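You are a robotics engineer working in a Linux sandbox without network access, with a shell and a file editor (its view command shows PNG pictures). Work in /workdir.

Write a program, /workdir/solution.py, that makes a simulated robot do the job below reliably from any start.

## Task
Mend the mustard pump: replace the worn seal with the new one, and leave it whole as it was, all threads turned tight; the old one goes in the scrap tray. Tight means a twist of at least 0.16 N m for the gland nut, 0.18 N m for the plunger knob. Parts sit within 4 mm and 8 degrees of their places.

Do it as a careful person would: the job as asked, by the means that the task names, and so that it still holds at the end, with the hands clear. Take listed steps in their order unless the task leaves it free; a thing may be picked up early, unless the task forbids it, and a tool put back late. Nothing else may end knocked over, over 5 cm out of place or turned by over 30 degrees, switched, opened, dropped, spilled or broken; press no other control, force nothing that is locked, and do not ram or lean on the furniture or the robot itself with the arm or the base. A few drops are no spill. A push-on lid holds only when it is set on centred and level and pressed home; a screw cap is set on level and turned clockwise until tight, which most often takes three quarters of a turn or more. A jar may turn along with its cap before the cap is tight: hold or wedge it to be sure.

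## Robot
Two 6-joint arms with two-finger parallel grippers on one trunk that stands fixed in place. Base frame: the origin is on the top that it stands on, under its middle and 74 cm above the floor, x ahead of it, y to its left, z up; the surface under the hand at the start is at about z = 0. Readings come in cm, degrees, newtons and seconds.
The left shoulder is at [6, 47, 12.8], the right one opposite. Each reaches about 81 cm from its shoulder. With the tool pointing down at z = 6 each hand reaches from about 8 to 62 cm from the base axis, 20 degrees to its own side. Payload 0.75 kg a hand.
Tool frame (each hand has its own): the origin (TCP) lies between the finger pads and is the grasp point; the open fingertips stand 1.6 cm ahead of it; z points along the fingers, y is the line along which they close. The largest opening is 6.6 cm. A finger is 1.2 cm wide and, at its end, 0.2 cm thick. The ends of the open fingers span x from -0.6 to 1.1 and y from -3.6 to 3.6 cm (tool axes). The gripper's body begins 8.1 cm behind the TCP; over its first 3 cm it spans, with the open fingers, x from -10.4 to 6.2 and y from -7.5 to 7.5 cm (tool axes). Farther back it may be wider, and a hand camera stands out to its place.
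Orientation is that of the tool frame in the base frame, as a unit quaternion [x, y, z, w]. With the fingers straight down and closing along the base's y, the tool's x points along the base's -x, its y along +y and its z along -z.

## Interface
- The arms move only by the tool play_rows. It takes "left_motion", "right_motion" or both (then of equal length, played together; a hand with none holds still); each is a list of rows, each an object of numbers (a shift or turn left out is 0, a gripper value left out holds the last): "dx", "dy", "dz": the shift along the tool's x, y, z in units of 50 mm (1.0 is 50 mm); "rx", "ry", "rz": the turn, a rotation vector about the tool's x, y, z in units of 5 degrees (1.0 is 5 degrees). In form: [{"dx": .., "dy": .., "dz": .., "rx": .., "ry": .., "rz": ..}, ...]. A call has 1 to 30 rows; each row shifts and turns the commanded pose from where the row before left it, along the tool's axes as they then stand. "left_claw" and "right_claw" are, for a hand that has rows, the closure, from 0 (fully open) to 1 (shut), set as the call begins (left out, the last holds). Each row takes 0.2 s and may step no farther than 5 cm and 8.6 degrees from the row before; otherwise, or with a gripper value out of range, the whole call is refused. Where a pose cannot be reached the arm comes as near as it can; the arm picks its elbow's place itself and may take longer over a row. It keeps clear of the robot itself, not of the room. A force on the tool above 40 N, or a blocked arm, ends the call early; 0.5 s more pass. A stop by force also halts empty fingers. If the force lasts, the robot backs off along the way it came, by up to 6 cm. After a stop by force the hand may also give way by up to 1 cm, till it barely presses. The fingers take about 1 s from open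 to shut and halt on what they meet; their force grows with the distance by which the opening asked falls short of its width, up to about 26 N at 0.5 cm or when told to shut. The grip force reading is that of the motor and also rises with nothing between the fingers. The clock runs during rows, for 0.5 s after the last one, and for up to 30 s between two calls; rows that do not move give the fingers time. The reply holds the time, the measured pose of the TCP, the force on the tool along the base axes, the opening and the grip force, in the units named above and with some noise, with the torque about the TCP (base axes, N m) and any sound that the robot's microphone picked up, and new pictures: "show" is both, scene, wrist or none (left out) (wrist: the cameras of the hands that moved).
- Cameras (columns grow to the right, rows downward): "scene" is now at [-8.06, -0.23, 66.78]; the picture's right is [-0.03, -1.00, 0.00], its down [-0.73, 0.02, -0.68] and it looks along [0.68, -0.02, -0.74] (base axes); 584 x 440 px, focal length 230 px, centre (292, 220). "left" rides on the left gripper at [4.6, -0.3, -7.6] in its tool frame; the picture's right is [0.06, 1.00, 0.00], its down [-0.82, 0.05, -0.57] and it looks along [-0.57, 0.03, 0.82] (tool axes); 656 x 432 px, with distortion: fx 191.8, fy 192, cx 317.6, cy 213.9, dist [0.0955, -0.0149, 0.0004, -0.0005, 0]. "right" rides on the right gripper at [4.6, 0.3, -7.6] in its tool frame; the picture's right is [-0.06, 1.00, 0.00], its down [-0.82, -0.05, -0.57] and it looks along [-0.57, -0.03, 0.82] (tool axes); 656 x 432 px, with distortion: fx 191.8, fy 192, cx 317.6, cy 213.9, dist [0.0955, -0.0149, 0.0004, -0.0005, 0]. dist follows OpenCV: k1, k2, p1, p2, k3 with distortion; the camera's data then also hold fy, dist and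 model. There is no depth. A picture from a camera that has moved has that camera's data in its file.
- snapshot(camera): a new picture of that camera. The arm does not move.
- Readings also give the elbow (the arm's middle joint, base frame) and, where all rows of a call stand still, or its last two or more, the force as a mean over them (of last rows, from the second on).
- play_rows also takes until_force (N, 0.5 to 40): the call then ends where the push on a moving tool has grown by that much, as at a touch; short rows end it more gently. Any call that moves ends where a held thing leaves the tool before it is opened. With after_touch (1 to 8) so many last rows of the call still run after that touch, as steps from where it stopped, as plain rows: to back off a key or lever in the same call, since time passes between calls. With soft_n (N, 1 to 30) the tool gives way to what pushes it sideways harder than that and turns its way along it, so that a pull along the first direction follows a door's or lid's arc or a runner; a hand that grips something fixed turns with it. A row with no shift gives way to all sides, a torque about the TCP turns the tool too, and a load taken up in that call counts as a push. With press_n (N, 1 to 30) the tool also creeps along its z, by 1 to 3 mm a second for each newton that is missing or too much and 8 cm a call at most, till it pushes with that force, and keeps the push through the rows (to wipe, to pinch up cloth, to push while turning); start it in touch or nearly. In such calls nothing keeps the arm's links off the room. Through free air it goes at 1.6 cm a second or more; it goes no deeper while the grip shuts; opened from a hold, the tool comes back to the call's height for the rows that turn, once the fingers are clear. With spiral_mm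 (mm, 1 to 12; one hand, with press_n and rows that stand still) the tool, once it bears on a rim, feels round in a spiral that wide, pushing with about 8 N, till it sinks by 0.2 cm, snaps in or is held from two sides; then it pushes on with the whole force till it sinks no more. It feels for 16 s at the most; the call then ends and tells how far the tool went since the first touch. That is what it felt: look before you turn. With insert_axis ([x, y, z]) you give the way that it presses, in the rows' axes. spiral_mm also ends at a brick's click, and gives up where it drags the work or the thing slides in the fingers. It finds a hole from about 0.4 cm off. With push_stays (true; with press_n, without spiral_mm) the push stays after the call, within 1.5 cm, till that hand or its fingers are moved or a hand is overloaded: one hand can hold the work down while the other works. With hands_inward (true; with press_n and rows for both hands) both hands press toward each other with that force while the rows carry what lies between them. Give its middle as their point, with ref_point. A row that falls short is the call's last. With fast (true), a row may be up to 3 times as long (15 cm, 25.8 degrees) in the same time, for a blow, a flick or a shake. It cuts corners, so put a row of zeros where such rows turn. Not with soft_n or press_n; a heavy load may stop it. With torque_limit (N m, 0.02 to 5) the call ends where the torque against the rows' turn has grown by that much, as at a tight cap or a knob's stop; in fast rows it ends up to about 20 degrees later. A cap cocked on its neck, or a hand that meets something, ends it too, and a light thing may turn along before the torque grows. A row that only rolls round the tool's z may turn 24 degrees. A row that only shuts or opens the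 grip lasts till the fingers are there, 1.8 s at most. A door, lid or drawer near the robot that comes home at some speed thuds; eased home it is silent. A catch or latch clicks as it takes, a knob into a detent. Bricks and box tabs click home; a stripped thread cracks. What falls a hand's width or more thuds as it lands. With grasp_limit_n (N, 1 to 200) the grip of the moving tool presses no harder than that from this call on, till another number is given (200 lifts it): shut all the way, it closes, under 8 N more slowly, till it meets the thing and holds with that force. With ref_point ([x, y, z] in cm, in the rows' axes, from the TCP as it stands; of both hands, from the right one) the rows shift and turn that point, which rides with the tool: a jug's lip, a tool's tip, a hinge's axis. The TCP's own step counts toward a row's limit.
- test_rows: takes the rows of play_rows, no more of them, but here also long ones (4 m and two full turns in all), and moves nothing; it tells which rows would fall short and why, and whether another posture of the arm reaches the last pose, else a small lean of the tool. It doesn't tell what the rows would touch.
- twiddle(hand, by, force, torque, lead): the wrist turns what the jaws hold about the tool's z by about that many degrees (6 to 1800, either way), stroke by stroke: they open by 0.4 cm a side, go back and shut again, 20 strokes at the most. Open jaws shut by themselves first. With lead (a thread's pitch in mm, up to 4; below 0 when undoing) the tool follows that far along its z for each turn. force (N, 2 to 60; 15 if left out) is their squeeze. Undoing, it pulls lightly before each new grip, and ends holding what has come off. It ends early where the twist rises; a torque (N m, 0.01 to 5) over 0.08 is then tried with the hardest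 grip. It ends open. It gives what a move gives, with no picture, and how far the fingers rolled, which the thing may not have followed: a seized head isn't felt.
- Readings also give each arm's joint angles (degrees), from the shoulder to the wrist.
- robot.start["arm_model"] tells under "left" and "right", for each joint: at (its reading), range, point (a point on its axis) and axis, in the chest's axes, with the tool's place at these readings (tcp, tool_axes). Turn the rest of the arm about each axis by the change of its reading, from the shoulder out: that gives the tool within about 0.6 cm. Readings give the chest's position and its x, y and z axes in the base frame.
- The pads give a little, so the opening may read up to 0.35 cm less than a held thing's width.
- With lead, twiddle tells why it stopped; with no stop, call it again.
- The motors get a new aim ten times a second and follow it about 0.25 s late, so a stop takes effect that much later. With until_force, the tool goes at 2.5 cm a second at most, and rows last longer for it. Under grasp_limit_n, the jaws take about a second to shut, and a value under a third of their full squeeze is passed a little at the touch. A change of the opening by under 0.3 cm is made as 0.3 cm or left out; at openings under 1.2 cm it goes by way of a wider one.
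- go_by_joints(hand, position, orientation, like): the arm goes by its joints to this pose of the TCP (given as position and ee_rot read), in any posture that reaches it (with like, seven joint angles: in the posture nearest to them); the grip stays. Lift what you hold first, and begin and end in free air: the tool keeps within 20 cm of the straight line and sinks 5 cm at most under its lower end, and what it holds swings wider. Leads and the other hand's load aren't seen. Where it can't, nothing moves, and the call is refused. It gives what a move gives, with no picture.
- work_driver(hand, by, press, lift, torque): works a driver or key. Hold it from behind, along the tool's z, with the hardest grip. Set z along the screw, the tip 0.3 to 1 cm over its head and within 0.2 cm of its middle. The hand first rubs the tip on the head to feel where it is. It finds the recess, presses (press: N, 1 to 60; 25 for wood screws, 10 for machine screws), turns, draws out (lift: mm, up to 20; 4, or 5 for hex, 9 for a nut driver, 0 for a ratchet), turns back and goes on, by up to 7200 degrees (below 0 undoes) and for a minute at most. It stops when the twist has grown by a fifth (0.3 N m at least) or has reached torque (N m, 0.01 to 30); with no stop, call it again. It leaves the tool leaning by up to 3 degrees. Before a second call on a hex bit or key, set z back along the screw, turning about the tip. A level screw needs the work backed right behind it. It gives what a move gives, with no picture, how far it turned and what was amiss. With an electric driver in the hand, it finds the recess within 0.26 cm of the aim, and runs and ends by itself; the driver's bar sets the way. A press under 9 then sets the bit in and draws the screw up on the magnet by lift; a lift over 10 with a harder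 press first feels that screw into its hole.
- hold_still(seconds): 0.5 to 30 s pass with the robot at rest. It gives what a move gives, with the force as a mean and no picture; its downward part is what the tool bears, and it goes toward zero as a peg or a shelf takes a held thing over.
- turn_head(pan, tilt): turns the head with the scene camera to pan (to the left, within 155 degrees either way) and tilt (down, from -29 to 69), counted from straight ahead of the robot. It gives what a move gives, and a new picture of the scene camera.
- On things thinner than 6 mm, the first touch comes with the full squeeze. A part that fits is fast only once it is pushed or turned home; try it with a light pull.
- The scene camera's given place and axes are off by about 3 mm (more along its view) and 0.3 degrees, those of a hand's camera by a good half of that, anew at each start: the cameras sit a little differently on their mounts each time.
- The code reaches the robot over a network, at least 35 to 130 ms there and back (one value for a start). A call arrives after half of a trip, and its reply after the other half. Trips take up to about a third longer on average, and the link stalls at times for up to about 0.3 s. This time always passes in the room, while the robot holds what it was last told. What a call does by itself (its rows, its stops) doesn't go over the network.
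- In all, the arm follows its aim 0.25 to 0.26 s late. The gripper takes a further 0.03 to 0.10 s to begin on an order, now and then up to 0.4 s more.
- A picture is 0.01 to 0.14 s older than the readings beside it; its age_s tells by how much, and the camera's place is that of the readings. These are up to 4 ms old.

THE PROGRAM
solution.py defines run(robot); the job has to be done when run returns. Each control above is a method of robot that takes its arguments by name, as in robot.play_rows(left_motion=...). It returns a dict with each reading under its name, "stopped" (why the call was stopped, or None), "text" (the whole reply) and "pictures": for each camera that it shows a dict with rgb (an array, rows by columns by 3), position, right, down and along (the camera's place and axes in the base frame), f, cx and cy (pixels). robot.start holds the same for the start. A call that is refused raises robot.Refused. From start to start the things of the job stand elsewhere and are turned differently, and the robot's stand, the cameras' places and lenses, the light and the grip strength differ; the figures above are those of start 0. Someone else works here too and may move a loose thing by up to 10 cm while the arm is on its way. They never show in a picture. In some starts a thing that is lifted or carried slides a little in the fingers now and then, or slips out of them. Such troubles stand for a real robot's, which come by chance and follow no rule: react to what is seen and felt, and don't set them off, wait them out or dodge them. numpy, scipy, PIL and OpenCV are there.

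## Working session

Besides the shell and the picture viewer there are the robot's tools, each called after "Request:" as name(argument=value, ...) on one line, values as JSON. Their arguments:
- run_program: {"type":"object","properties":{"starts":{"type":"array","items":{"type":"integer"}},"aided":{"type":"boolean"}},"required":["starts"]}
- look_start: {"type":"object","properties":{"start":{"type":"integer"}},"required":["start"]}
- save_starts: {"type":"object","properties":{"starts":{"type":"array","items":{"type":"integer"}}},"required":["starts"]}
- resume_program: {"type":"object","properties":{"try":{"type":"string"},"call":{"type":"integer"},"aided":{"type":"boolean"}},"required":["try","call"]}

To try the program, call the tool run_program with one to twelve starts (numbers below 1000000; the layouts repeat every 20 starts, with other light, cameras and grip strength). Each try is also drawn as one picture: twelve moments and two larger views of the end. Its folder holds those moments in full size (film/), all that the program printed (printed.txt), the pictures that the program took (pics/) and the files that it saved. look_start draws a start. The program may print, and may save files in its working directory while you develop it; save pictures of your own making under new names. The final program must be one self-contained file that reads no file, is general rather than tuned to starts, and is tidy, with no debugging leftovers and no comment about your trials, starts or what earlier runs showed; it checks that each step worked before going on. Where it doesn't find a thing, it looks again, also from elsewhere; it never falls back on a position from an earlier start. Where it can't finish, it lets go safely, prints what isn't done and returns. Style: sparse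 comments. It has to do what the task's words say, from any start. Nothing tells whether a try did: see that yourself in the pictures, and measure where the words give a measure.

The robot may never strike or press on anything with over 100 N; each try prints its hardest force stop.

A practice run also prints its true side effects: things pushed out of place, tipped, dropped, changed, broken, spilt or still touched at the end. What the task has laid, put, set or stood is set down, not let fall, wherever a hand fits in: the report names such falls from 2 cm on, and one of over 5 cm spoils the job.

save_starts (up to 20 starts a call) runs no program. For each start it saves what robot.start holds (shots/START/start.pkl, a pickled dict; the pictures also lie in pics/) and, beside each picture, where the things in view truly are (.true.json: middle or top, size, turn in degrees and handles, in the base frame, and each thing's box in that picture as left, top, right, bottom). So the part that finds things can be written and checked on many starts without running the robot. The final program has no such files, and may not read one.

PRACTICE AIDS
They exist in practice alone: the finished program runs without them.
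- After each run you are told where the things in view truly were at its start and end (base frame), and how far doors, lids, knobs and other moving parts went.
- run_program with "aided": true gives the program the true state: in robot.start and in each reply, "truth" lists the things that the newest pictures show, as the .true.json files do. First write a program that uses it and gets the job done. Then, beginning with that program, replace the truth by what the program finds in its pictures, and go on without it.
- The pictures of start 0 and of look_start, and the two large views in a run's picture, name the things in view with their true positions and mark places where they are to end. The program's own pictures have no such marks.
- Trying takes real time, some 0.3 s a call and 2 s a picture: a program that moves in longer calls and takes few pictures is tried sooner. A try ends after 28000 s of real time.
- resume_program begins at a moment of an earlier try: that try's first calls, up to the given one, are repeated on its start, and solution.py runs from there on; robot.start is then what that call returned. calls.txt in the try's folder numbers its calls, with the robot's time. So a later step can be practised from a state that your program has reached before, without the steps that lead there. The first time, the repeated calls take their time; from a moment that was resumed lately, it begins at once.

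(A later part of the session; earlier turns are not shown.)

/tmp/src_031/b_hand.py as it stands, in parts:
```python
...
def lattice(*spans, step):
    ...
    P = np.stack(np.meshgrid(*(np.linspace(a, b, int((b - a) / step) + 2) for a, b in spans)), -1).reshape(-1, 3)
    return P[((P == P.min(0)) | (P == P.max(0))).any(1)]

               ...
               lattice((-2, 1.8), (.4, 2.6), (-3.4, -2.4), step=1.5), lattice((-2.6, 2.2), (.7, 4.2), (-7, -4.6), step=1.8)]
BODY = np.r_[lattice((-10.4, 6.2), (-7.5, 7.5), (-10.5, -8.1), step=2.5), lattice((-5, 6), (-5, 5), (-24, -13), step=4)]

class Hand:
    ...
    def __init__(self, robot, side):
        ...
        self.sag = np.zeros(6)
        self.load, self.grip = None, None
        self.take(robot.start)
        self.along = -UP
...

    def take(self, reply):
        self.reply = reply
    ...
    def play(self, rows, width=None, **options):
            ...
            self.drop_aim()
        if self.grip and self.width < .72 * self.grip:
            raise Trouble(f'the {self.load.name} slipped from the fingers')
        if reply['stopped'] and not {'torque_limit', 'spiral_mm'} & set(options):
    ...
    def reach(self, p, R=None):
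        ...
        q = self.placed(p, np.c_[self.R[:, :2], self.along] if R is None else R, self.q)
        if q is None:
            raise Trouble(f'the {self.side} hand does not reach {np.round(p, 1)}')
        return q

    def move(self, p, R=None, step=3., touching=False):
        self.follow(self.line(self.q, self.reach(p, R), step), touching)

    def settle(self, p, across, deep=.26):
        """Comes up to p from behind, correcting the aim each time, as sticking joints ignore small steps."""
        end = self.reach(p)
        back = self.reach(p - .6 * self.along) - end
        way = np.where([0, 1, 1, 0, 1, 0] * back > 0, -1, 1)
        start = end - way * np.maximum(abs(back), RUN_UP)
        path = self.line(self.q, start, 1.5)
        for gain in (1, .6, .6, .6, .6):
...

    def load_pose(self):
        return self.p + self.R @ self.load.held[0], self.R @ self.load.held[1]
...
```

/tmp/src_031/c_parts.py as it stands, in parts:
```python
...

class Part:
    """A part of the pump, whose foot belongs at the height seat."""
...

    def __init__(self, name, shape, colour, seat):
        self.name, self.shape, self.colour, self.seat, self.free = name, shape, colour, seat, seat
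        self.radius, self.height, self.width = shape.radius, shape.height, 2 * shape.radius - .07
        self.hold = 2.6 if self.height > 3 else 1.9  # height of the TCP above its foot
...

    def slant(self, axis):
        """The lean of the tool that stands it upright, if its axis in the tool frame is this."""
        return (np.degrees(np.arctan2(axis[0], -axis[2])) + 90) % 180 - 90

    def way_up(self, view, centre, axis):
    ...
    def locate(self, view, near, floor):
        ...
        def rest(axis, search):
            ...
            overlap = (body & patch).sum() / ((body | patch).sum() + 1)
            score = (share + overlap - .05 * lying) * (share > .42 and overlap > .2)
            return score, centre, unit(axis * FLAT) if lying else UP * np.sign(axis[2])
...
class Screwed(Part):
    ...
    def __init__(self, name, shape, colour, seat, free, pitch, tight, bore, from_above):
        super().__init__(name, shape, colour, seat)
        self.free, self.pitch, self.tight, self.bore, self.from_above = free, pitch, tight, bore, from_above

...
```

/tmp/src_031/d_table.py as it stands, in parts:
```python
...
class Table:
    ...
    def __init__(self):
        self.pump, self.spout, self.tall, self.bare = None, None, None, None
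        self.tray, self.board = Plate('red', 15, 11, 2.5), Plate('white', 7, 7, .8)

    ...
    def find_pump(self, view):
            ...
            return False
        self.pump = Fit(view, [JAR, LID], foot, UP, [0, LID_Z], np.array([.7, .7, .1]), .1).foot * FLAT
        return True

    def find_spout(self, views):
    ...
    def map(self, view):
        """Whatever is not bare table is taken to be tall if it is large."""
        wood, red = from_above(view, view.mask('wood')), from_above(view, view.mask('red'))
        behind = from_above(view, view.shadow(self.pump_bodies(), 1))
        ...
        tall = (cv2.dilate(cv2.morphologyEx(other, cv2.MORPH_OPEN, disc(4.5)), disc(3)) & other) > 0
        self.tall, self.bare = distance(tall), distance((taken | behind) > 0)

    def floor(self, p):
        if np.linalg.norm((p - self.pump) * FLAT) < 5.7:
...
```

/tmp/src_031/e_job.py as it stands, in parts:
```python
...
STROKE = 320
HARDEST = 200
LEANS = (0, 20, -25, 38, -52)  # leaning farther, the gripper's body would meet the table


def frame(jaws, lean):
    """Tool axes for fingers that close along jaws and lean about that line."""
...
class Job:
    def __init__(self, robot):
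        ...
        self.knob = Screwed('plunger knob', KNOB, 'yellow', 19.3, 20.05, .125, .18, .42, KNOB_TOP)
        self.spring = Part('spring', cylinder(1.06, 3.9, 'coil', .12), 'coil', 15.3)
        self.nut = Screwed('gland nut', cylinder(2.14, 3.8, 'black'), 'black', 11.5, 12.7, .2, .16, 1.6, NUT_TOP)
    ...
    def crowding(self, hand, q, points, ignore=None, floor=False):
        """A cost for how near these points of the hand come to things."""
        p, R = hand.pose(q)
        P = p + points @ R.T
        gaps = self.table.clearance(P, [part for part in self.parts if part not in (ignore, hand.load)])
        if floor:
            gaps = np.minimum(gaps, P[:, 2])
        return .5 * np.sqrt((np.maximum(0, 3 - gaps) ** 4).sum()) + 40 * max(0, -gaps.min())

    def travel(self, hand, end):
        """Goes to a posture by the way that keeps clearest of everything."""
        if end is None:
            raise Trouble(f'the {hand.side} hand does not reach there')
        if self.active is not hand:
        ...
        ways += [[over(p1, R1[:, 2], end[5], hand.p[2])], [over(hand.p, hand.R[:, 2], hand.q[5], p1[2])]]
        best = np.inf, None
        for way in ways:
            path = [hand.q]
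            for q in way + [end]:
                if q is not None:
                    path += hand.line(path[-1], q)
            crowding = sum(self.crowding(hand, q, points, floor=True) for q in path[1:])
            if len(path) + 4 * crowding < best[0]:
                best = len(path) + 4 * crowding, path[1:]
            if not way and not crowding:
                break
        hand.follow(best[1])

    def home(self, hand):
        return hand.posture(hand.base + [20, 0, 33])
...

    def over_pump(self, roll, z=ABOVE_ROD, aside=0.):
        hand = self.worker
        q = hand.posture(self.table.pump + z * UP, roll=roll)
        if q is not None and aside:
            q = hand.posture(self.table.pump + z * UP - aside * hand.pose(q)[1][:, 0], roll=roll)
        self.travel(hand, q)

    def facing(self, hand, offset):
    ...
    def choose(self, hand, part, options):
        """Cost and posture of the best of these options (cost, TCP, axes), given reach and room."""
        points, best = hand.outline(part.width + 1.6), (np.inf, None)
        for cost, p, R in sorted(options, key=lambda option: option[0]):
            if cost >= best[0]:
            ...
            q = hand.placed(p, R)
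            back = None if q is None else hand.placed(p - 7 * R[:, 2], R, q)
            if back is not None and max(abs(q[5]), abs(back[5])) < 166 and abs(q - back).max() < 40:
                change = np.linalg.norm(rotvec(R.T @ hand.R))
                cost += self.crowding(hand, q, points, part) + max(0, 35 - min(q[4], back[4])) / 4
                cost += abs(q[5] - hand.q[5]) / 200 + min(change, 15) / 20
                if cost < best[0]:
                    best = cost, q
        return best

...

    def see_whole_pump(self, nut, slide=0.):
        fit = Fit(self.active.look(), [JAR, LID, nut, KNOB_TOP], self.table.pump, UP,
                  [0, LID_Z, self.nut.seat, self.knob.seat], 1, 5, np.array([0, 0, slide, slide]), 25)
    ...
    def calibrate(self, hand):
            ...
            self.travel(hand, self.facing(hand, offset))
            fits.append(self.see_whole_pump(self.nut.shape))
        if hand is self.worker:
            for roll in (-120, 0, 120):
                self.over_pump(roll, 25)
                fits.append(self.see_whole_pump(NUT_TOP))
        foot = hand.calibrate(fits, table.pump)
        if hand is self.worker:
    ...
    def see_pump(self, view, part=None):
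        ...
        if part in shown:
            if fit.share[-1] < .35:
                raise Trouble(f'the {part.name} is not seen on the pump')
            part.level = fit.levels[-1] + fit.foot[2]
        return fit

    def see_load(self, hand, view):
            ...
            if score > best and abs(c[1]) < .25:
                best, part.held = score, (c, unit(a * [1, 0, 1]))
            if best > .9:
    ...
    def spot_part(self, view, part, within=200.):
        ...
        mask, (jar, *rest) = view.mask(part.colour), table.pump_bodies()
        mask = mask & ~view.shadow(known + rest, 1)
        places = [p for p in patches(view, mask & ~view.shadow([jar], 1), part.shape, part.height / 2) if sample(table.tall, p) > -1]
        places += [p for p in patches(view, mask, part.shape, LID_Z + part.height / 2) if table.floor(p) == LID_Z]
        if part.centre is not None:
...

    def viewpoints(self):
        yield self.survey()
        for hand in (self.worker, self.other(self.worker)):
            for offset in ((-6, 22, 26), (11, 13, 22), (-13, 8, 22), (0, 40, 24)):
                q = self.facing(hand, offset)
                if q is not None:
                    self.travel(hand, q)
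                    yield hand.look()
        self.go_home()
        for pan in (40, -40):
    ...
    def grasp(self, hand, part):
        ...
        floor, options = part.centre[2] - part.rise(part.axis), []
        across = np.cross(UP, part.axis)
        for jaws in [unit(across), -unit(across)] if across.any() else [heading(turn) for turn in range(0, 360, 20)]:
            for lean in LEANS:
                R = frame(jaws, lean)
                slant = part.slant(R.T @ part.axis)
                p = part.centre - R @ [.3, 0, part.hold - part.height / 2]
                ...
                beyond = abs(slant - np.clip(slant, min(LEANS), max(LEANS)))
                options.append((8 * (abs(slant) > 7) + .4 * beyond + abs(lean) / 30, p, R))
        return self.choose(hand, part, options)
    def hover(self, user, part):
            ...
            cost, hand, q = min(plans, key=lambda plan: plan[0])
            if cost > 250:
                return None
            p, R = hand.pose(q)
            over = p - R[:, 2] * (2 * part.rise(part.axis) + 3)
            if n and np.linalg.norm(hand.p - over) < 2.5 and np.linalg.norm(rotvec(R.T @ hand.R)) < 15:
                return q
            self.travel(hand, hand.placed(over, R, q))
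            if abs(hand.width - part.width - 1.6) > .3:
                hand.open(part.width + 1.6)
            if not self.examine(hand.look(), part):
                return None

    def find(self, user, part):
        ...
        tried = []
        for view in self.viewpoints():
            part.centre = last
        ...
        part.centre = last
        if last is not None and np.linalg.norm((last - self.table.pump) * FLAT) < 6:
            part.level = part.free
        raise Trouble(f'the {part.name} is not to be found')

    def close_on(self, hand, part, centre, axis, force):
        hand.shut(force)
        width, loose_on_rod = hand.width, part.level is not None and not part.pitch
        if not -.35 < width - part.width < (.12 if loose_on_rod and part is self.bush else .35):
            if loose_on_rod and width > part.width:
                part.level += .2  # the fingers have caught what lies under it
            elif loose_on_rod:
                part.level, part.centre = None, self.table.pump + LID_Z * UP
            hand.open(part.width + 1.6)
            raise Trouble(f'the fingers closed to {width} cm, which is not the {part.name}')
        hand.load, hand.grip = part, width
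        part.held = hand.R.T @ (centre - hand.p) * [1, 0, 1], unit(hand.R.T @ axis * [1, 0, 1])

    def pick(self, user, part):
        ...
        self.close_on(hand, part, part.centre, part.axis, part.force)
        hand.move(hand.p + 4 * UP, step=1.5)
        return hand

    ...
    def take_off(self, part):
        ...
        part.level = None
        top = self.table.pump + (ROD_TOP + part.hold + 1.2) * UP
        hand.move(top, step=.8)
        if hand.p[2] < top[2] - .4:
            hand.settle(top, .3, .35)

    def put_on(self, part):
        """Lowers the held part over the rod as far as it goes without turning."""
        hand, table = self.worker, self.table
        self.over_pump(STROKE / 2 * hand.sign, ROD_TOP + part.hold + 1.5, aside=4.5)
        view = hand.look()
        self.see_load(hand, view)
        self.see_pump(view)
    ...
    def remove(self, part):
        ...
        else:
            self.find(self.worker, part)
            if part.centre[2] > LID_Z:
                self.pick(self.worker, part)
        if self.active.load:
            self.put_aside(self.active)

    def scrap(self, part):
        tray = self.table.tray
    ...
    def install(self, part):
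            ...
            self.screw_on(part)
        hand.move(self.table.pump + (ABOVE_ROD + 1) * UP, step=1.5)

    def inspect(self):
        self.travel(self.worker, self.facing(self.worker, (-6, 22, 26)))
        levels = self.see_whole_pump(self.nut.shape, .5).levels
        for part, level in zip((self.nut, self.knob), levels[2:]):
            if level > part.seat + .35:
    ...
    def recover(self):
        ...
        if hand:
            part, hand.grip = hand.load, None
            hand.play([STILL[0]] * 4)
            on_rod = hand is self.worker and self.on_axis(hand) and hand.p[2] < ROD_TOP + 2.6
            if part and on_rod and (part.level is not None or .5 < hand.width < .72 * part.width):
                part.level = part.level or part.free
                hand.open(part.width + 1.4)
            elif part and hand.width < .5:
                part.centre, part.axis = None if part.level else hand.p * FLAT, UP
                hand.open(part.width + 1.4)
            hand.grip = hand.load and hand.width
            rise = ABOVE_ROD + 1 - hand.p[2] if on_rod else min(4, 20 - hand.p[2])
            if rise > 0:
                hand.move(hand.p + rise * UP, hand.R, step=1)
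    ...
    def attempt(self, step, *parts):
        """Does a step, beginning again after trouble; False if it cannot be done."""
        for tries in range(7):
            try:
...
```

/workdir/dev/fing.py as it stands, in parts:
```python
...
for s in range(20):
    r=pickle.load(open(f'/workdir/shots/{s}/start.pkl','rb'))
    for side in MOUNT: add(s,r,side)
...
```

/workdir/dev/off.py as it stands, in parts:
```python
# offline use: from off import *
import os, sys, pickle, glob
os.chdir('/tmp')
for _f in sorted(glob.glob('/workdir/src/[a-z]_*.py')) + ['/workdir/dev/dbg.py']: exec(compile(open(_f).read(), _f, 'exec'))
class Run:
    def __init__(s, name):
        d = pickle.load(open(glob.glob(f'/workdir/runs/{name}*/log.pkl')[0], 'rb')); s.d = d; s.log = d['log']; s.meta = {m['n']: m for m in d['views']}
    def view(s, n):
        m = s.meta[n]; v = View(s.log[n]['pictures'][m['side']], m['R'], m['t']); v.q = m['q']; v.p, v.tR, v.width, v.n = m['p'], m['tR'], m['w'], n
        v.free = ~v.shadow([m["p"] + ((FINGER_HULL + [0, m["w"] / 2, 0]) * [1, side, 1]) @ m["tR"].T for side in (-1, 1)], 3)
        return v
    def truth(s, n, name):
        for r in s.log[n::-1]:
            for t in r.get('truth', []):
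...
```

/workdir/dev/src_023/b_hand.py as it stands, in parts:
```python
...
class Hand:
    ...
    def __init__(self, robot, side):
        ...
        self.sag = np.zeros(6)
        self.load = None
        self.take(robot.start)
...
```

```bash
cd /workdir && cat > /tmp/p11.py <<'E'
import sys; sys.path.insert(0,'/workdir/dev')
from off import *
for s in range(20):
    d=pickle.load(open(f'/workdir/shots/{s}/start.pkl','rb'))
    import json
    T={}
    for f in glob.glob(f'/workdir/shots/{s}/pics/*.true.json')+glob.glob(f'/workdir/shots/{s}/*.true.json'):
        j=json.load(open(f)); j=j if isinstance(j,list) else j.get('things',j)
        for t in j:
            if 'centre' in t: T[t['name']]=t
    g=lambda k:(T[k]['centre'],T[k].get('tilt'),T[k].get('yaw')) if k in T else None
    c=T.get('new seal',{}).get('centre')
    print(s,'pump',T['gland nut']['centre'][:2],'seal',g('new seal'),'dbase %.0f'%min(np.hypot(c[0]-6,c[1]-y) for y in (47,-47)) if c else '', 'board',T['peg board']['centre'][:2],'leaf',g('leaflet'))
ims=[]
for rn in ('031_start5','031_start6','028_start3','021_start27'):
    r=Run(rn); n=[n for n,x in enumerate(r.log) if n and 'scene' in x.get('pictures',{})][0]
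    v=View(r.log[n]['pictures']['scene']); t=Table(); t.find_pump(v); t.tray.find(v); t.map(v)
    im=cv2.remap(v.rgb.astype(np.uint8)[...,::-1].copy(),v.project(GROUND).astype(np.float32),None,cv2.INTER_LINEAR)
    im=cv2.resize(im,None,fx=2.3,fy=2.3); m=cv2.resize((t.tall<0).astype(np.uint8),im.shape[1::-1],interpolation=0)
    cv2.drawContours(im,cv2.findContours(m,cv2.RETR_LIST,cv2.CHAIN_APPROX_NONE)[0],-1,(0,0,255),1)
    for y in (47,-47): cv2.circle(im,(int((y+70)*4.6),int(21*4.6)),46,(0,255,0))
    ims.append(im[::-1,::-1].copy()); del r
tile(ims,2)
E
python3 /tmp/p11.py
```

```text
0 pump [29.5, -3.0] seal ([36.1, -32.2, 0.5], 0, -52.0) dbase 34 board [26.5, -27.0] leaf ([60.4, -23.6, 13.3], 0, -98.0)
1 pump [29.5, -3.0] seal ([12.9, -19.4, 0.5], 0, 132.0) dbase 28 board [26.5, -27.0] leaf None
2 pump [29.5, 2.0] seal ([34.2, -11.4, 0.5], 0, 93.0) dbase 45 board [26.5, -22.0] leaf ([63.1, -29.5, 13.3], 0, -85.0)
3 pump [24.5, -8.0] seal ([38.2, -7.8, 0.5], 0, 36.0) dbase 51 board [21.5, -32.0] leaf ([52.4, -36.6, 13.3], 0, -104.0)
4 pump [29.5, 2.0] seal ([17.8, -15.2, 0.5], 0, -150.0) dbase 34 board [26.5, -22.0] leaf ([46.3, -34.8, 13.3], 0, -78.0)
5 pump [29.5, -8.0] seal ([20.4, -27.4, 1.3], 0, -35.0) dbase 24 board [22.6, -30.3] leaf ([45.0, -39.1, 13.3], 0, -88.0)
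6 pump [24.5, 2.0] seal ([34.7, -3.4, 0.5], 0, -117.0) dbase 52 board [21.5, -22.0] leaf ([52.2, -29.9, 13.3], 0, -105.0)
7 pump [29.5, 2.0] seal ([22.8, -29.5, 0.5], 0, 41.0) dbase 24 board [26.5, -22.0] leaf None
8 pump [29.5, -3.0] seal ([30.5, -16.2, 0.5], 0, -64.0) dbase 39 board [26.5, -27.0] leaf None
9 pump [29.5, -8.0] seal ([42.6, -33.5, 0.5], 0, 122.0) dbase 39 board [26.5, -32.0] leaf None
10 pump [29.5, -3.0] seal ([12.6, -23.9, 0.9], 21, 111.0) dbase 24 board [17.1, -23.2] leaf ([46.8, -42.7, 13.3], 0, -106.0)
11 pump [29.5, -3.0] seal ([5.2, -16.3, 0.5], 0, 119.0) dbase 31 board [26.5, -27.0] leaf None
12 pump [24.5, -3.0] seal ([32.4, -18.9, 0.5], 0, 53.0) dbase 39 board [21.5, -27.0] leaf ([56.1, -32.7, 13.3], 0, -78.0)
13 pump [24.5, -8.0] seal ([6.2, -23.8, 0.5], 0, -179.0) dbase 23 board [21.5, -32.0] leaf ([43.1, -46.5, 13.3], 0, -110.0)
14 pump [29.5, 7.0] seal ([26.4, -28.0, 0.5], 0, -176.0) dbase 28 board [26.5, -17.0] leaf None
15 pump [29.5, 7.0] seal ([15.1, -3.0, 0.5], 0, -73.0) dbase 45 board [26.5, -17.0] leaf None
16 pump [24.5, 2.0] seal ([31.0, -16.7, 0.5], 0, -56.0) dbase 39 board [21.5, -22.0] leaf ([54.9, -29.2, 13.3], 0, -100.0)
17 pump [19.5, -3.0] seal ([8.1, -29.2, 0.5], 0, -45.0) dbase 18 board [16.5, -27.0] leaf ([49.6, -23.2, 13.3], 0, -74.0)
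18 pump [24.5, -8.0] seal ([21.3, -18.8, 0.5], 0, -44.0) dbase 32 board [21.5, -32.0] leaf ([56.0, -31.5, 13.3], 0, -76.0)
19 pump [24.5, 2.0] seal ([6.6, -26.3, 0.5], 0, 27.0) dbase 21 board [21.5, -22.0] leaf ([60.6, -22.3, 13.3], 0, -92.0)
```

View /tmp/m.png

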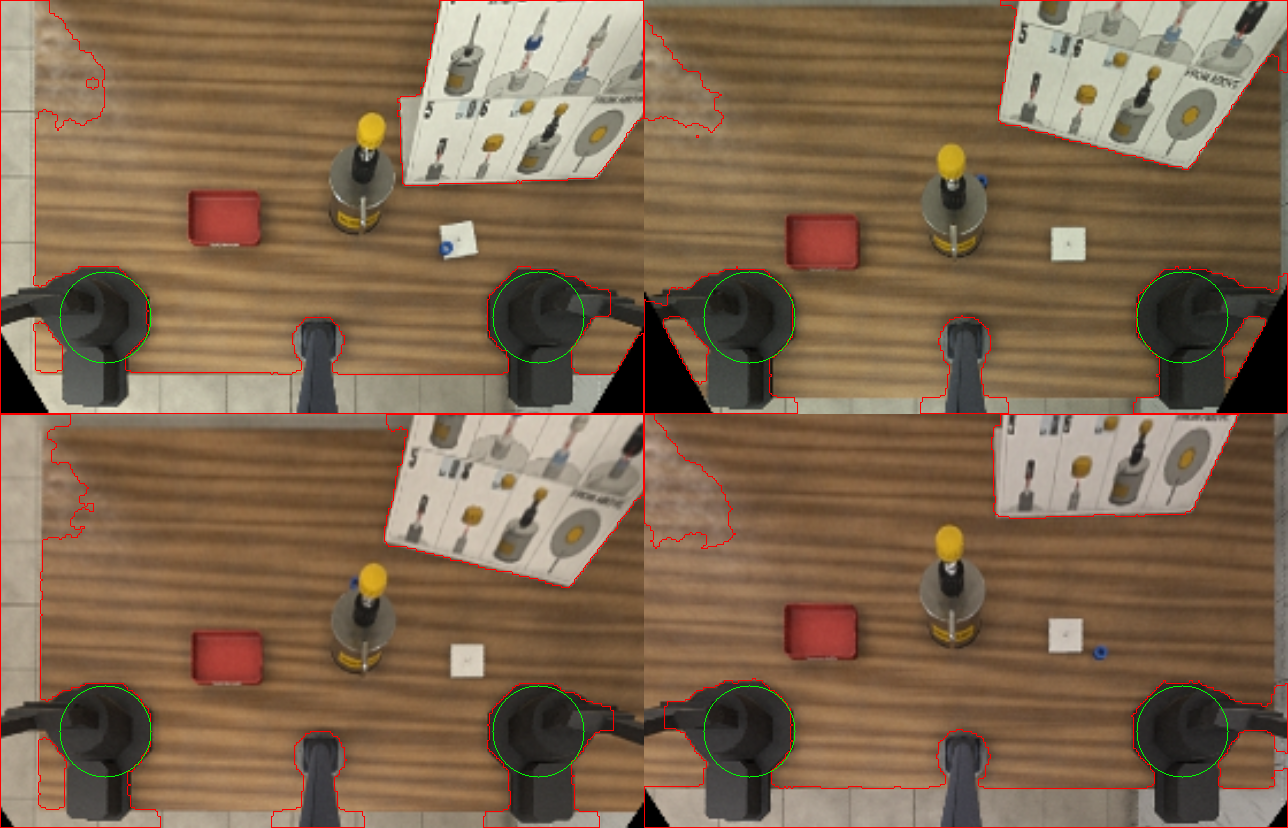

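```bash
cd /workdir && cat > /tmp/ed2.py <<'E'
import sys; sys.path.insert(0,'/workdir/dev')
from sub import sub
sub('/workdir/src/b_hand.py',[
("lattice((-10.4, 6.2), (-7.5, 7.5), (-10.5, -8.1), step=2.5), lattice((-5, 6), (-5, 5), (-24, -13), step=4)]",
 "lattice((-10.4, 6.2), (-7.5, 7.5), (-8.1, -8.1), step=1.6), lattice((-10.4, 6.2), (-7.5, 7.5), (-13, -10.5), step=3),\n             lattice((-5, 6), (-5, 5), (-24, -16), step=4)]"),
("""    return P[((P == P.min(0)) | (P == P.max(0))).any(1)]""","""    return np.unique(P[((P == P.min(0)) | (P == P.max(0))).any(1)], axis=0)"""),
])
sub('/workdir/src/c_parts.py',[
("""    def __init__(self, name, shape, colour, seat):
        self.name, self.shape, self.colour, self.seat, self.free = name, shape, colour, seat, seat
""","""    def __init__(self, name, shape, colour, seat, fill=.2):
        self.name, self.shape, self.colour, self.seat, self.free = name, shape, colour, seat, seat
        self.fill = fill  # how well its colour has to match its outline
"""),
("""    def slant(self, axis):
        \"\"\"The lean of the tool that stands it upright, if its axis in the tool frame is this.\"\"\"
        return (np.degrees(np.arctan2(axis[0], -axis[2])) + 90) % 180 - 90
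""","""    def span(self, axis):
        \"\"\"Its size between the fingers, if its axis in the tool frame is this.\"\"\"
        return self.height if by_ends(axis) else self.width

    def slant(self, axis):
        \"\"\"The lean of the tool that stands it upright, if its axis in the tool frame is this.\"\"\"
        turn = 90 if by_ends(axis) else np.degrees(np.arctan2(axis[0], -axis[2]))
        return turn if self.pitch else (turn + 90) % 180 - 90
"""),
("""class Part:""","""def by_ends(axis):
    return abs(axis[1]) > .7


def squared(axis):
    \"\"\"An axis in the tool frame as the flat fingers leave it.\"\"\"
    return unit(axis * ([0, 1, 0] if by_ends(axis) else [1, 0, 1]))


class Part:"""),
("overlap > .2)","overlap > self.fill)"),
("""        super().__init__(name, shape, colour, seat)
""","""        super().__init__(name, shape, colour, seat, .35)
"""),
("""    def slant(self, axis):
        return np.degrees(np.arctan2(axis[0], -axis[2]))

""",""),
])
sub('/workdir/src/d_table.py',[
("""        self.pump, self.spout, self.tall, self.bare = None, None, None, None
""","""        self.pump, self.spout, self.first = None, None, None
        self.tall, self.bare, self.unsure = None, None, None  # maps of distances
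"""),
("""        self.pump = Fit(view, [JAR, LID], foot, UP, [0, LID_Z], np.array([.7, .7, .1]), .1).foot * FLAT
        return True
""","""        foot = Fit(view, [JAR, LID], foot, UP, [0, LID_Z], np.array([.7, .7, .1]), .1).foot * FLAT
        if self.spout is not None and np.linalg.norm(foot - self.pump) > 2.5:
            self.spout = None
        self.pump = foot
        return True
"""),
("""        \"\"\"Whatever is not bare table is taken to be tall if it is large.\"\"\"
""","""        \"\"\"Whatever is not bare table is taken to be tall if it is large; a lost part is where it has changed or is hidden.\"\"\"
        self.first = self.first or view
        view.compare(self.first)
"""),
("""        self.tall, self.bare = distance(tall), distance((taken | behind) > 0)
""","""        self.tall, self.bare = distance(tall), distance((taken | behind) > 0)
        self.unsure = distance((from_above(view, view.changed) | behind) > 0)
"""),
])
sub('/workdir/src/e_job.py',[
("""'coil', 15.3)""","""'coil', 15.3, .5)"""),
("""        \"\"\"A cost for how near these points of the hand come to things.\"\"\"
        p, R = hand.pose(q)
        P = p + points @ R.T
        gaps = self.table.clearance(P, [part for part in self.parts if part not in (ignore, hand.load)])
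        if floor:
            gaps = np.minimum(gaps, P[:, 2])
        return .5 * np.sqrt((np.maximum(0, 3 - gaps) ** 4).sum()) + 40 * max(0, -gaps.min())
""","""        \"\"\"A cost for how near these points of the hand, and its forearm, come to things, and the least gap.\"\"\"
        p, R, joints, _ = hand.chain(q + hand.fix[:6])
        P, margin = p + points @ R.T, .8 * (points[:, 2] < -8)
        gaps = self.table.clearance(P, [part for part in self.parts if part not in (ignore, hand.load)]) - margin
        arm = np.linspace(joints[4], joints[2], 8)[:4] - self.table.pump
        gaps = np.r_[np.minimum(gaps, P[:, 2] - margin) if floor else gaps, beside(np.hypot(*arm.T[:2]) - 6, arm[:, 2] - ROD_TOP - 5)]
        least = min(gaps.min(), (P[:, 2] - margin).min())
        return .4 * np.sqrt((np.maximum(0, 3 - gaps) ** 4).sum()) + 40 * max(0, -least), least
"""),
("""        best = np.inf, None
        for way in ways:
            path = [hand.q]
            for q in way + [end]:
                if q is not None:
                    path += hand.line(path[-1], q)
            crowding = sum(self.crowding(hand, q, points, floor=True) for q in path[1:])
            if len(path) + 4 * crowding < best[0]:
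                best = len(path) + 4 * crowding, path[1:]
            if not way and not crowding:
                break
        hand.follow(best[1])
""","""        best, limit = (np.inf, None), min(0, self.crowding(hand, hand.q, points)[1]) - GRAZE
        for way in ways:
            path = [hand.q]
            for q in way + [end]:
                if q is not None:
                    path += hand.line(path[-1], q, 2.5)
            costs, gaps = np.array([self.crowding(hand, q, points, floor=True) for q in path[1:]]).T
            if gaps.min() > limit and len(path) + 4 * costs.sum() < best[0]:
                best = len(path) + 4 * costs.sum(), path[1:]
            if not way and not costs.any():
                break
        if best[1] is None:
            raise Blocked(f'the {hand.side} hand has no free way')
        hand.follow(best[1])
"""),
("""            raise Trouble(f'the {hand.side} hand does not reach there')""","""            raise Blocked(f'the {hand.side} hand does not reach there')"""),
("""LEANS = (""","""GRAZE = .3  # by so much the rough outlines of the hand and of things may overlap
LEANS = ("""),
("""def frame(jaws, lean):""","""class Blocked(Trouble):
    pass


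def frame(jaws, lean):"""),
("""        \"\"\"Cost and posture of the best of these options (cost, TCP, axes), given reach and room.\"\"\"
        points, best = hand.outline(part.width + 1.6), (np.inf, None)
""","""        \"\"\"Cost and posture of the best of these options (cost, TCP, axes), given reach and room.\"\"\"
        best = np.inf, None
"""),
("""                change = np.linalg.norm(rotvec(R.T @ hand.R))
                cost += self.crowding(hand, q, points, part) + max(0, 35 - min(q[4], back[4])) / 4
                cost += abs(q[5] - hand.q[5]) / 200 + min(change, 15) / 20
                if cost < best[0]:
                    best = cost, q
""","""                points = hand.outline(part.span(part.held[1] if hand.load else R.T @ part.axis) + 1.6)
                crowding, gap = self.crowding(hand, q, points, part)
                cost += crowding + max(0, 35 - min(q[4], back[4])) / 4
                cost += abs(q[5] - hand.q[5]) / 200 + min(np.linalg.norm(rotvec(R.T @ hand.R)), 15) / 20
                if cost < best[0] and min(gap, *(self.crowding(hand, k, points, part)[1] for k in (back, (q + back) / 2))) > -GRAZE:
                    best = cost, q
"""),
("""(c, unit(a * [1, 0, 1]))""","""(c, squared(a))"""),
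("""        mask = mask & ~view.shadow(known + rest, 1)
        places = [p for p in patches(view, mask & ~view.shadow([jar], 1), part.shape, part.height / 2) if sample(table.tall, p) > -1]
""","""        anywhere = part is self.seal
        mask = mask & ~view.shadow(known + rest, 1) & (view.changed | anywhere)
        places = [p for p in patches(view, mask & ~view.shadow([jar], 1), part.shape, part.height / 2)
                  if sample(table.tall, p) > -1 and (anywhere or sample(table.unsure, p) < 2)]
"""),
("""    def viewpoints(self):
        yield self.survey()
        for hand in (self.worker, self.other(self.worker)):
            for offset in ((-6, 22, 26), (11, 13, 22), (-13, 8, 22), (0, 40, 24)):
                q = self.facing(hand, offset)
                if q is not None:
                    self.travel(hand, q)
                    yield hand.look()
""","""    def on_rod(self, part):
        \"\"\"Looks down the rod; whether this part is the uppermost on it.\"\"\"
        self.over_pump(self.worker.q[5] if self.on_axis(self.worker) else 0., 25, aside=4.5)
        view = self.worker.look()
        self.see_pump(view)
        centre, _, share = part.fit(view, self.table.pump + (part.free + part.height / 2) * UP, UP,
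                                    shift=np.array([.15, .15, .3]), tilt=.3)
        top = view.values(view.mask(part.colour), rims(part.radius - .3, part.height / 2, part.height / 2, centre))
        return share > .6 and top.mean() > .4

    def viewpoints(self, part):
        yield self.survey()
        if self.on_rod(part):
            part.level = part.free
            raise Trouble(f'the {part.name} is back on the pump')
        views = self.circle_pump()
        self.table.find_spout(views)
        yield from views
        for hand in (self.worker, self.other(self.worker)):
            for offset in ((-6, 22, 26), (11, 13, 22), (-13, 8, 22), (0, 40, 24)):
                try:
                    self.travel(hand, self.facing(hand, offset))
                except Blocked:
                    continue
                yield hand.look()
"""),
("""    def see_whole_pump(self, nut, slide=0.):
        fit = Fit(self.active.look(), [JAR""","""    def circle_pump(self):
        views = []
        for roll in (-120, 0, 120):
            self.over_pump(roll, 25)
            views.append(self.worker.look())
        return views

    def see_whole_pump(self, view, nut, slide=0.):
        fit = Fit(view, [JAR"""),
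("""            fits.append(self.see_whole_pump(self.nut.shape))
        if hand is self.worker:
            for roll in (-120, 0, 120):
                self.over_pump(roll, 25)
                fits.append(self.see_whole_pump(NUT_TOP))
""","""            fits.append(self.see_whole_pump(hand.look(), self.nut.shape))
        if hand is self.worker:
            fits += [self.see_whole_pump(view, NUT_TOP) for view in self.circle_pump()]
"""),
("self.see_whole_pump(self.nut.shape, .5)","self.see_whole_pump(self.worker.look(), self.nut.shape, .5)"),
("""            if fit.share[-1] < .35:
                raise Trouble(f'the {part.name} is not seen on the pump')
""","""            if fit.share[-1] < .35:
                part.level = part.centre = None
                raise Trouble(f'the {part.name} is not seen on the pump')
"""),
("""        across = np.cross(UP, part.axis)
        for jaws in [unit(across), -unit(across)] if across.any() else [heading(turn) for turn in range(0, 360, 20)]:
            for lean in LEANS:
                R = frame(jaws, lean)
""","""        lying = abs(part.axis[2]) < .5
        for turn in range(0, 360, 90 if lying else 20):
            for lean in LEANS:
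                R = frame(rot(turn * UP) @ part.axis if lying else heading(turn), lean)
"""),
("""                options.append((8 * (abs(slant) > 7) + .4 * beyond + abs(lean) / 30, p, R))""",
"""                options.append((8 * (abs(slant) > 7) + .4 * beyond + abs(lean) / 30 + 15 * by_ends(R.T @ part.axis), p, R))"""),
("""            if cost > 250:
                return None
            p, R = hand.pose(q)
            over = p - R[:, 2] * (2 * part.rise(part.axis) + 3)
            if n and np.linalg.norm(hand.p - over) < 2.5 and np.linalg.norm(rotvec(R.T @ hand.R)) < 15:
                return q
            self.travel(hand, hand.placed(over, R, q))
            if abs(hand.width - part.width - 1.6) > .3:
                hand.open(part.width + 1.6)
            if not self.examine(hand.look(), part):
""","""            if q is None:
                return None
            p, R = hand.pose(q)
            over, width = p - R[:, 2] * (2 * part.rise(part.axis) + 3), part.span(R.T @ part.axis) + 1.6
            if abs(hand.width - width) > .3:
                hand.open(width)
            if n and np.linalg.norm(hand.p - over) < 2.5 and np.linalg.norm(rotvec(R.T @ hand.R)) < 15:
                return q
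            try:
                self.travel(hand, hand.placed(over, R, q))
            except Blocked:
                return None
            if not self.examine(hand.look(), part):
"""),
("in self.viewpoints():","in self.viewpoints(part):"),
("""        if last is not None and np.linalg.norm((last - self.table.pump) * FLAT) < 6:
            part.level = part.free
""",""),
("""        hand.shut(force)
        width, loose_on_rod = hand.width, part.level is not None and not part.pitch
        if not -.35 < width - part.width < (.12 if loose_on_rod and part is self.bush else .35):
            if loose_on_rod and width > part.width:
                part.level += .2  # the fingers have caught what lies under it
            elif loose_on_rod:
                part.level, part.centre = None, self.table.pump + LID_Z * UP
            hand.open(part.width + 1.6)
            raise Trouble(f'the fingers closed to {width} cm, which is not the {part.name}')
        hand.load, hand.grip = part, width
        part.held = hand.R.T @ (centre - hand.p) * [1, 0, 1], unit(hand.R.T @ axis * [1, 0, 1])
""","""        opening = hand.width
        hand.shut(force)
        width, axis, loose_on_rod = hand.width, squared(hand.R.T @ axis), part.level is not None and not part.pitch
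        if not -.35 < width - part.span(axis) < (.12 if loose_on_rod and part is self.bush else .35):
            if loose_on_rod and width > part.width:
                part.level += .2  # the fingers have caught what lies under it
            elif loose_on_rod:
                part.level = part.centre = None
            hand.open(opening)
            raise Trouble(f'the fingers closed to {width} cm, which is not the {part.name}')
        hand.load, hand.grip = part, width
        part.held = hand.R.T @ (centre - hand.p) * [1, 0, 1], axis
"""),
("""        hand.move(hand.p + 4 * UP, step=1.5)
        return hand""","""        hand.move(hand.p + 4 * unit(UP - R[:, 2]), step=1.5)
        return hand"""),
("""        hand.open(part.width + 1.6)
        hand.move(hand.p - R[:, 2] * (2""","""        hand.open(part.span(part.held[1]) + 1.6)
        hand.move(hand.p - R[:, 2] * (2"""),
("""        top = self.table.pump + (ROD_TOP + part.hold + 1.2) * UP
        hand.move(top, step=.8)
        if hand.p[2] < top[2] - .4:
            hand.settle(top, .3, .35)
""","""        top = self.table.pump + (ROD_TOP + part.hold + 1.2) * UP
        spare = next((z for z in (1.5, 1, .5) if hand.posture(top + (z + .3) * UP) is not None), 0)
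        hand.move(top + spare * UP, step=.8)
        if hand.p[2] < top[2] - .4:
            hand.settle(top, .3, .35)
"""),
("""        else:
            self.find(self.worker, part)
            if part.centre[2] > LID_Z:
                self.pick(self.worker, part)
        if self.active.load:
            self.put_aside(self.active)
""","""        else:
            self.pick(self.worker, part)
        self.put_aside(self.active)
"""),
("""        hand.move(self.table.pump + (ABOVE_ROD + 1) * UP, step=1.5)

""","""        hand.move(self.table.pump + (ABOVE_ROD + 1) * UP, step=1.5)
        if not part.pitch and not self.on_rod(part):
            part.level = part.centre = None
            raise Trouble(f'the {part.name} is not on the pump')

"""),
("""            part, hand.grip = hand.load, None
            hand.play([STILL[0]] * 4)
            on_rod = hand is self.worker and self.on_axis(hand) and hand.p[2] < ROD_TOP + 2.6
            if part and on_rod and (part.level is not None or .5 < hand.width < .72 * part.width):
                part.level = part.level or part.free
                hand.open(part.width + 1.4)
            elif part and hand.width < .5:
                part.centre, part.axis = None if part.level else hand.p * FLAT, UP
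                hand.open(part.width + 1.4)
            hand.grip = hand.load and hand.width
            rise = ABOVE_ROD + 1 - hand.p[2] if on_rod else min(4, 20 - hand.p[2])
""","""            part, grip, hand.grip = hand.load, hand.grip, None
            hand.play([STILL[0]] * 4)
            if part and (part.level is not None or hand.width < .72 * grip):
                part.centre = None
                hand.open(part.width + 1.4)
            hand.grip = hand.load and grip
            rise = ABOVE_ROD + 1 - hand.p[2] if self.on_axis(hand) else min(4, 20 - hand.p[2])
"""),
])
E
python3 /tmp/ed2.py && cat src/[a-z]_*.py > /tmp/all.py && python3 -m pyflakes /tmp/all.py 2>&1 | head; python3 -c "
exec(open('/tmp/all.py').read()); print(len(BODY),len(FINGER))"
```

```text
python3.13: No module named pyflakes
286 82
```

```bash
cd /workdir && cat > /tmp/ed3.py <<'E'
import sys; sys.path.insert(0,'/workdir/dev')
from sub import sub
s=open('/workdir/src/e_job.py').read()
a=s.index("    def travel(self"); b=s.index("    def home(self")
s=s[:a]+'''    def route(self, hand, ways):
        """The joint path of that way which keeps clearest of everything; None if all are blocked."""
        points = hand.outline(hand.width)
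        best, limit = (np.inf, None), min(0, self.crowding(hand, hand.q, points)[1]) - GRAZE
        for way in ways:
            path = [hand.q]
            for q in way:
                if q is not None:
                    path += hand.line(path[-1], q, 2.5)
            costs, gaps = np.array([self.crowding(hand, q, points, floor=True) for q in path[1:]]).T
            if gaps.min() > limit and len(path) + 4 * costs.sum() < best[0]:
                best = len(path) + 4 * costs.sum(), path[1:]
            if len(way) == 1 and not costs.any():
                break
        return best[1]

    def travel(self, hand, end):
        if end is None:
            raise Blocked(f'the {hand.side} hand does not reach there')
        if self.active is not hand:
            self.go_home()
            self.active = hand
        p1, R1 = hand.pose(end)

        def over(p, along, roll, z):
            for back in (0, 4, 8, 12):
                q = hand.posture(p * FLAT + z * UP + back * unit(hand.base - p * FLAT), along if z < 15 else -UP, roll)
                if q is not None:
                    return q

        ways = [[]]
        for z in (9, 16, 24):
            first = [over(hand.p, hand.R[:, 2], hand.q[5], z)] if z > hand.p[2] + 1 else []
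            last = [over(p1, R1[:, 2], end[5], z)] if z > p1[2] + 1 else []
            ways += [first + last] + [first, last] * bool(first and last)
        ways += [[over(p1, R1[:, 2], end[5], hand.p[2])], [over(hand.p, hand.R[:, 2], hand.q[5], p1[2])]]
        path = (self.route(hand, [way + [end] for way in ways])
                or self.route(hand, [[hand.backed(hand.q, 6)] + way + [hand.backed(end, 6), end] for way in ways]))
        if path is None:
            raise Blocked(f'the {hand.side} hand has no free way')
        hand.follow(path)

'''+s[b:]
open('/workdir/src/e_job.py','w').write(s)
sub('/workdir/src/b_hand.py',[
("""    def take(self, reply):""","""    def backed(self, q, by):
        p, R = self.pose(q)
        return self.placed(p - by * R[:, 2], R, q)

    def take(self, reply):"""),
])
sub('/workdir/src/e_job.py',[
("hand.placed(p - 7 * R[:, 2], R, q)","hand.backed(q, 7)"),
("""    def over_pump(self, roll, z=ABOVE_ROD, aside=0.):
        hand = self.worker
        q = hand.posture(self.table.pump + z * UP, roll=roll)
        if q is not None and aside:
            q = hand.posture(self.table.pump + z * UP - aside * hand.pose(q)[1][:, 0], roll=roll)
        self.travel(hand, q)
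""","""    def over_pump(self, roll, z):
        self.travel(self.worker, self.worker.posture(self.table.pump + z * UP, roll=roll))
"""),
("""    def on_rod(self, part):
        \"\"\"Looks down the rod; whether this part is the uppermost on it.\"\"\"
        self.over_pump(self.worker.q[5] if self.on_axis(self.worker) else 0., 25, aside=4.5)
        view = self.worker.look()
        self.see_pump(view)
""","""    def on_rod(self, part):
        \"\"\"Whether this part is the uppermost on the pump.\"\"\"
        view = self.look_down_rod(25)
        self.see_pump(view)
"""),
("""    def see_whole_pump(""","""    def look_down_rod(self, z):
        hand, roll = self.worker, STROKE / 2 * self.worker.sign
        q = hand.posture(self.table.pump + 15 * UP, roll=roll)
        self.travel(hand, None if q is None else hand.posture(self.table.pump + z * UP - 4.5 * hand.pose(q)[1][:, 0], roll=roll))
        return hand.look()

    def see_whole_pump("""),
("""        self.over_pump(STROKE / 2 * hand.sign, ROD_TOP + part.hold + 1.5, aside=4.5)
        view = hand.look()
""","""        view = self.look_down_rod(ROD_TOP + part.hold + 1.5)
"""),
("""            part, grip, hand.grip = hand.load, hand.grip, None
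            hand.play([STILL[0]] * 4)
            if part and (part.level is not None or hand.width < .72 * grip):
                part.centre = None
                hand.open(part.width + 1.4)
            hand.grip = hand.load and grip
""","""            hand.take(self.robot.hold_still(seconds=1))
            part = hand.load
            if part and (part.level is not None or hand.slipped()):
                part.centre = None
                hand.open(part.width + 1.4)
"""),
])
sub('/workdir/src/b_hand.py',[
("""        if self.grip and self.width < .72 * self.grip:
""","""        if self.load and self.slipped():
"""),
("""    def load_pose(self):""","""    def slipped(self):
        return self.width < .72 * self.grip

    def load_pose(self):"""),
("        self.load, self.grip = None, None\n        self.play(STILL, width)","        self.load = None\n        self.play(STILL, width)"),
])
sub('/workdir/dev/trace.py',[
("'stance', 'hover', 'tighten')","'stance', 'hover', 'tighten', 'on_rod', 'spot_part')"),
("    out['table'] = {k: (v.__dict__ if isinstance(v, Plate) else v) for k, v in job.table.__dict__.items()}",
 "    out['table'] = {k: (v.__dict__ if isinstance(v, Plate) else v) for k, v in job.table.__dict__.items() if k != 'first'}"),
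("    return job\n","""    import os
    first = os.path.dirname(path) + '/first.pkl'
    if os.path.exists(first): job.table.first = View(_pk.load(open(first, 'rb')))
    return job
_survey = Job.survey
def _survey2(s):
    v = _survey(s)
    if s.table.first is v: _pk.dump(LOG[-1]['pictures']['scene'], open('first.pkl', 'wb'))
    v.n = len(LOG) - 1
    return v
Job.survey = _survey2
"""),
])
E
python3 /tmp/ed3.py && python3 - <<'E'
import sys; sys.path.insert(0,'/workdir/dev')
from off import *
for rn in ('031_start0','031_start5','031_start6','031_start11'):
    r=Run(rn); pickle.dump(r.log[3]['pictures']['scene'],open(f'/workdir/runs/{rn}/first.pkl','wb')); del r
E
grep "== checkpoint" runs/031_start11/dbg.txt runs/031_start6/dbg.txt; cat dev/y4.py
```

```text
runs/031_start11/dbg.txt:== checkpoint 0 call 0
runs/031_start11/dbg.txt:== checkpoint 1 call 20
runs/031_start11/dbg.txt:== checkpoint 2 call 84
runs/031_start11/dbg.txt:== checkpoint 3 call 99
runs/031_start11/dbg.txt:== checkpoint 4 call 169
runs/031_start11/dbg.txt:== checkpoint 5 call 188
runs/031_start11/dbg.txt:== checkpoint 6 call 229
runs/031_start11/dbg.txt:== checkpoint 7 call 254
runs/031_start11/dbg.txt:== checkpoint 8 call 274
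runs/031_start11/dbg.txt:== checkpoint 9 call 358
runs/031_start11/dbg.txt:== checkpoint 10 call 381
runs/031_start11/dbg.txt:== checkpoint 11 call 466
runs/031_start6/dbg.txt:== checkpoint 0 call 0
runs/031_start6/dbg.txt:== checkpoint 1 call 20
runs/031_start6/dbg.txt:== checkpoint 2 call 81
runs/031_start6/dbg.txt:== checkpoint 3 call 97
runs/031_start6/dbg.txt:== checkpoint 4 call 164
runs/031_start6/dbg.txt:== checkpoint 5 call 181
runs/031_start6/dbg.txt:== checkpoint 6 call 200
runs/031_start6/dbg.txt:== checkpoint 7 call 242
runs/031_start6/dbg.txt:== checkpoint 8 call 264
runs/031_start6/dbg.txt:== checkpoint 9 call 346
runs/031_start6/dbg.txt:== checkpoint 10 call 369
runs/031_start6/dbg.txt:== checkpoint 11 call 451
def _loc(self, view, p, floor):
    t = truth('knob' if 'knob' in self.name else self.name.split()[0])
    self.centre = np.array(t['centre']) + OFF
    return True
Part.locate = _loc
OFF = np.array([-.5, -.35, 0])
def run(robot):
    global LEANS
    robot = Spy(robot); job = restore(robot, '/workdir/runs/023_start22/cp_4.pkl'); H = job.worker
    all_leans = LEANS; grasp, stance = Job.grasp, Job.stance
    def forced_pick(part, lean):
        global LEANS
        LEANS = (lean,)
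        try: return job.pick(H, part)
        finally: LEANS = all_leans
    def forced_down(part, lean):
        part.slant = lambda axis: lean
        try: job.put_aside(H)
        finally: del part.slant
    def shots(part):
        for turn, z, lean in ((0, 4, 0), (70, 4, 0), (130, 5, 0), (200, 9, 0)):
            p = part.centre * FLAT + (2 * part.rise(part.axis) + z) * UP
            q = H.placed(p, frame(heading(turn), 0))
            if q is None: continue
            job.travel(H, q); H.look(); dbg('SHOT', len(LOG) - 1, part.name, part.axis, _tr(part.name))
    try:
        for part, seq in ((job.spring, ((-52, 38),)), (job.bush, ((38, -52),)), (job.nut, ((-52, 38), (-52, 38))), (job.knob, ((-52, 38),))):
            for a, b in seq:
                if abs(part.axis[2]) < .5:
                    part.slant = lambda axis: abs(Part.slant(part, -axis) - 38) - 52
                    try: forced_pick(part, a)
                    finally: del part.slant
                else: forced_pick(part, a)
                forced_down(part, b); shots(part)
        checkpoint(job, 'lying')
        job.survey()
        for part in (job.spring, job.bush, job.knob):
            job.fetch(H, part); job.put_aside(H)
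    except Trouble as e: print(e)
    finally: dump()
```

```bash
cd /workdir && python3 - <<'E'
import sys; sys.path.insert(0,'/workdir/dev')
from sub import sub
sub('/workdir/src/e_job.py',[("for tries in range(7):","for tries in range(TRIES):"),("HARDEST = 200\n","HARDEST = 200\nTRIES = 8\n")])
E
cat > dev/y6.py <<'E'
CP, SEED, N = '/workdir/runs/031_start11/cp_6.pkl', 1, 12
def run(robot):
    global TRIES
    import traceback
    TRIES = 3
    robot = Spy(robot); job = restore(robot, CP); H = job.worker
    rng = np.random.default_rng(SEED); lost = []
    order = [job.spring, job.bush, job.nut, job.knob, job.seal, job.spring]
    def drop(part):
        job.fetch(H, part, upright=False)
        for _ in range(20):
            r, th = rng.choice([1, 2, 3, 4.5, 6, 7.5]), rng.uniform(0, 360)
            q = H.posture(job.table.pump + r * heading(th) + 24.6 * UP, roll=rng.uniform(-150, 150))
            if q is not None: break
        job.travel(H, q); H.open(part.width + 1.6); part.centre = None
        H.play([STILL[0]] * 10)
        dbg('DROP', part.name, r, '%.0f' % th, 'pump', job.table.pump)
    try:
        job.survey()
        for i in range(N):
            part = order[i % len(order)]
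            if part in lost: continue
            dbg('==== trial', i, part.name)
            if not job.attempt(drop, part): lost.append(part); print('NO FETCH', i, part.name); continue
            job.recover(); dbg('LANDED', _tr(part.name)); t0 = LOG[-1]['time_s']; where = _tr(part.name)
            ok = job.attempt(job.remove, part)
            print('trial', i, part.name, where, 'OK' if ok else 'FAILED', '%.0f s' % (LOG[-1]['time_s'] - t0), _tr(part.name))
            if not ok: lost.append(part); job.attempt(job.recover)
            checkpoint(job, 't%d' % i)
    except Exception: print(traceback.format_exc())
    finally: dump()
E
dev/mk.sh dev/trace.py dev/y6.py
```

```text
(no output)
```

Request:
resume_program(try="031_start11", call=229, aided=true)

```text
start 11: the program ran to its end; ended at 2005 s after 469 calls; force stops 4, the hardest at 46 N; side effects: none; picture: runs/032_start11/film.png
truly, at the start (base frame, cm): new seal middle [5.2, -16.3, 0.5], turned 119.0 degrees; return spring middle [29.5, -3.0, 17.3], turned -90.0 degrees; gland nut middle [29.5, -3.0, 13.4], turned -90.0 degrees; plunger knob middle [29.5, -3.0, 20.4], turned -90.0 degrees; scrap tray top [26.5, 25.0, 0.4], turned -90.0 degrees; mustard pump middle [27.3, -3.0, 10.4], turned -90.0 degrees; scrap tray middle [26.5, 25.0, 1.3], turned -90.0 degrees; peg board middle [26.5, -27.0, 0.8], turned -90.0 degrees
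truly, at the end (base frame, cm): new seal middle [23.5, -7.9, 0.5], turned -138.0 degrees; guide bush middle [7.7, -20.2, 0.6], turned 163.0 degrees; return spring middle [32.8, -4.1, 12.5], turned 25.0 degrees; gland nut middle [39.2, 10.4, 2.2], turned 149.0 degrees; plunger knob middle [13.9, -12.7, 1.1], turned -51.0 degrees; worn seal middle [26.6, 24.5, 0.9], turned -15.0 degrees; scrap tray top [26.5, 25.0, 0.4], turned -90.0 degrees; scrap tray middle [26.5, 25.0, 1.3], turned -90.0 degrees; mustard pump middle [27.3, -3.0, 10.4], turned -90.0 degrees; peg board middle [26.5, -27.0, 0.8], turned -90.0 degrees; leaflet middle [59.7, -32.2, 13.3], turned -73.0 degrees
Trouble: the right arm was stopped: stopped in row 15 (right hand): the force on the tool passed its limit at 44 N (the readings are from after the stop); the commanded pose is now the measured one
Trouble: the right arm was stopped: stopped in row 15 (right hand): the force on the tool passed its limit at 40 N (the readings are from after the stop); the commanded pose is now the measured one
Trouble: the right arm was stopped: stopped in row 15 (right hand): the force on the tool passed its limit at 46 N (the readings are from after the stop); the commanded pose is now the measured one
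trial 0 spring  T[32.9, -3.9, 12.5]/0/23.0 FAILED 38 s  T[32.9, -3.9, 12.5]/0/23.0
  return _methods._mean(a, axis=axis, dtype=dtype,
  ret = ret.dtype.type(ret / rcount)
  ret = um.true_divide(
trial 1 bush  T[35.5, -13.9, 0.6]/180/78.0 OK 61 s  T[28.6, -17.6, 0.6]/180/79.0
trial 2 gland nut  T[36.0, -29.5, 1.9]/0/-102.0 OK 71 s  T[36.0, -29.5, 1.9]/0/-102.0
Trouble: the plunger knob is not where it was set down
Trouble: the plunger knob is not to be found
Trouble: the plunger knob is not to be found
trial 3 plunger knob  T[19.3, -17.6, 1.1]/0/-63.0 FAILED 463 s  T[19.3, -17.6, 1.1]/0/-63.0
Trouble: the new seal is not to be found
Trouble: the new seal is not to be found
Trouble: the new seal is not to be found
trial 4 new seal  T[5.2, -16.3, 0.5]/0/119.0 FAILED 305 s  T[5.2, -16.3, 0.5]/0/119.0
trial 7 bush  T[31.0, -10.5, 0.6]/0/101.0 OK 149 s  T[7.7, -20.2, 0.6]/0/163.0
Trouble: the right arm was stopped: stopped in row 4 (right hand): the force on the tool passed its limit at 40 N (the readings are from after the stop); the commanded pose is now the measured one
trial 8 gland nut  T[31.9, 0.0, 12.4]/180/27.0 OK 189 s  T[39.2, 10.4, 2.2]/90/149.0
```

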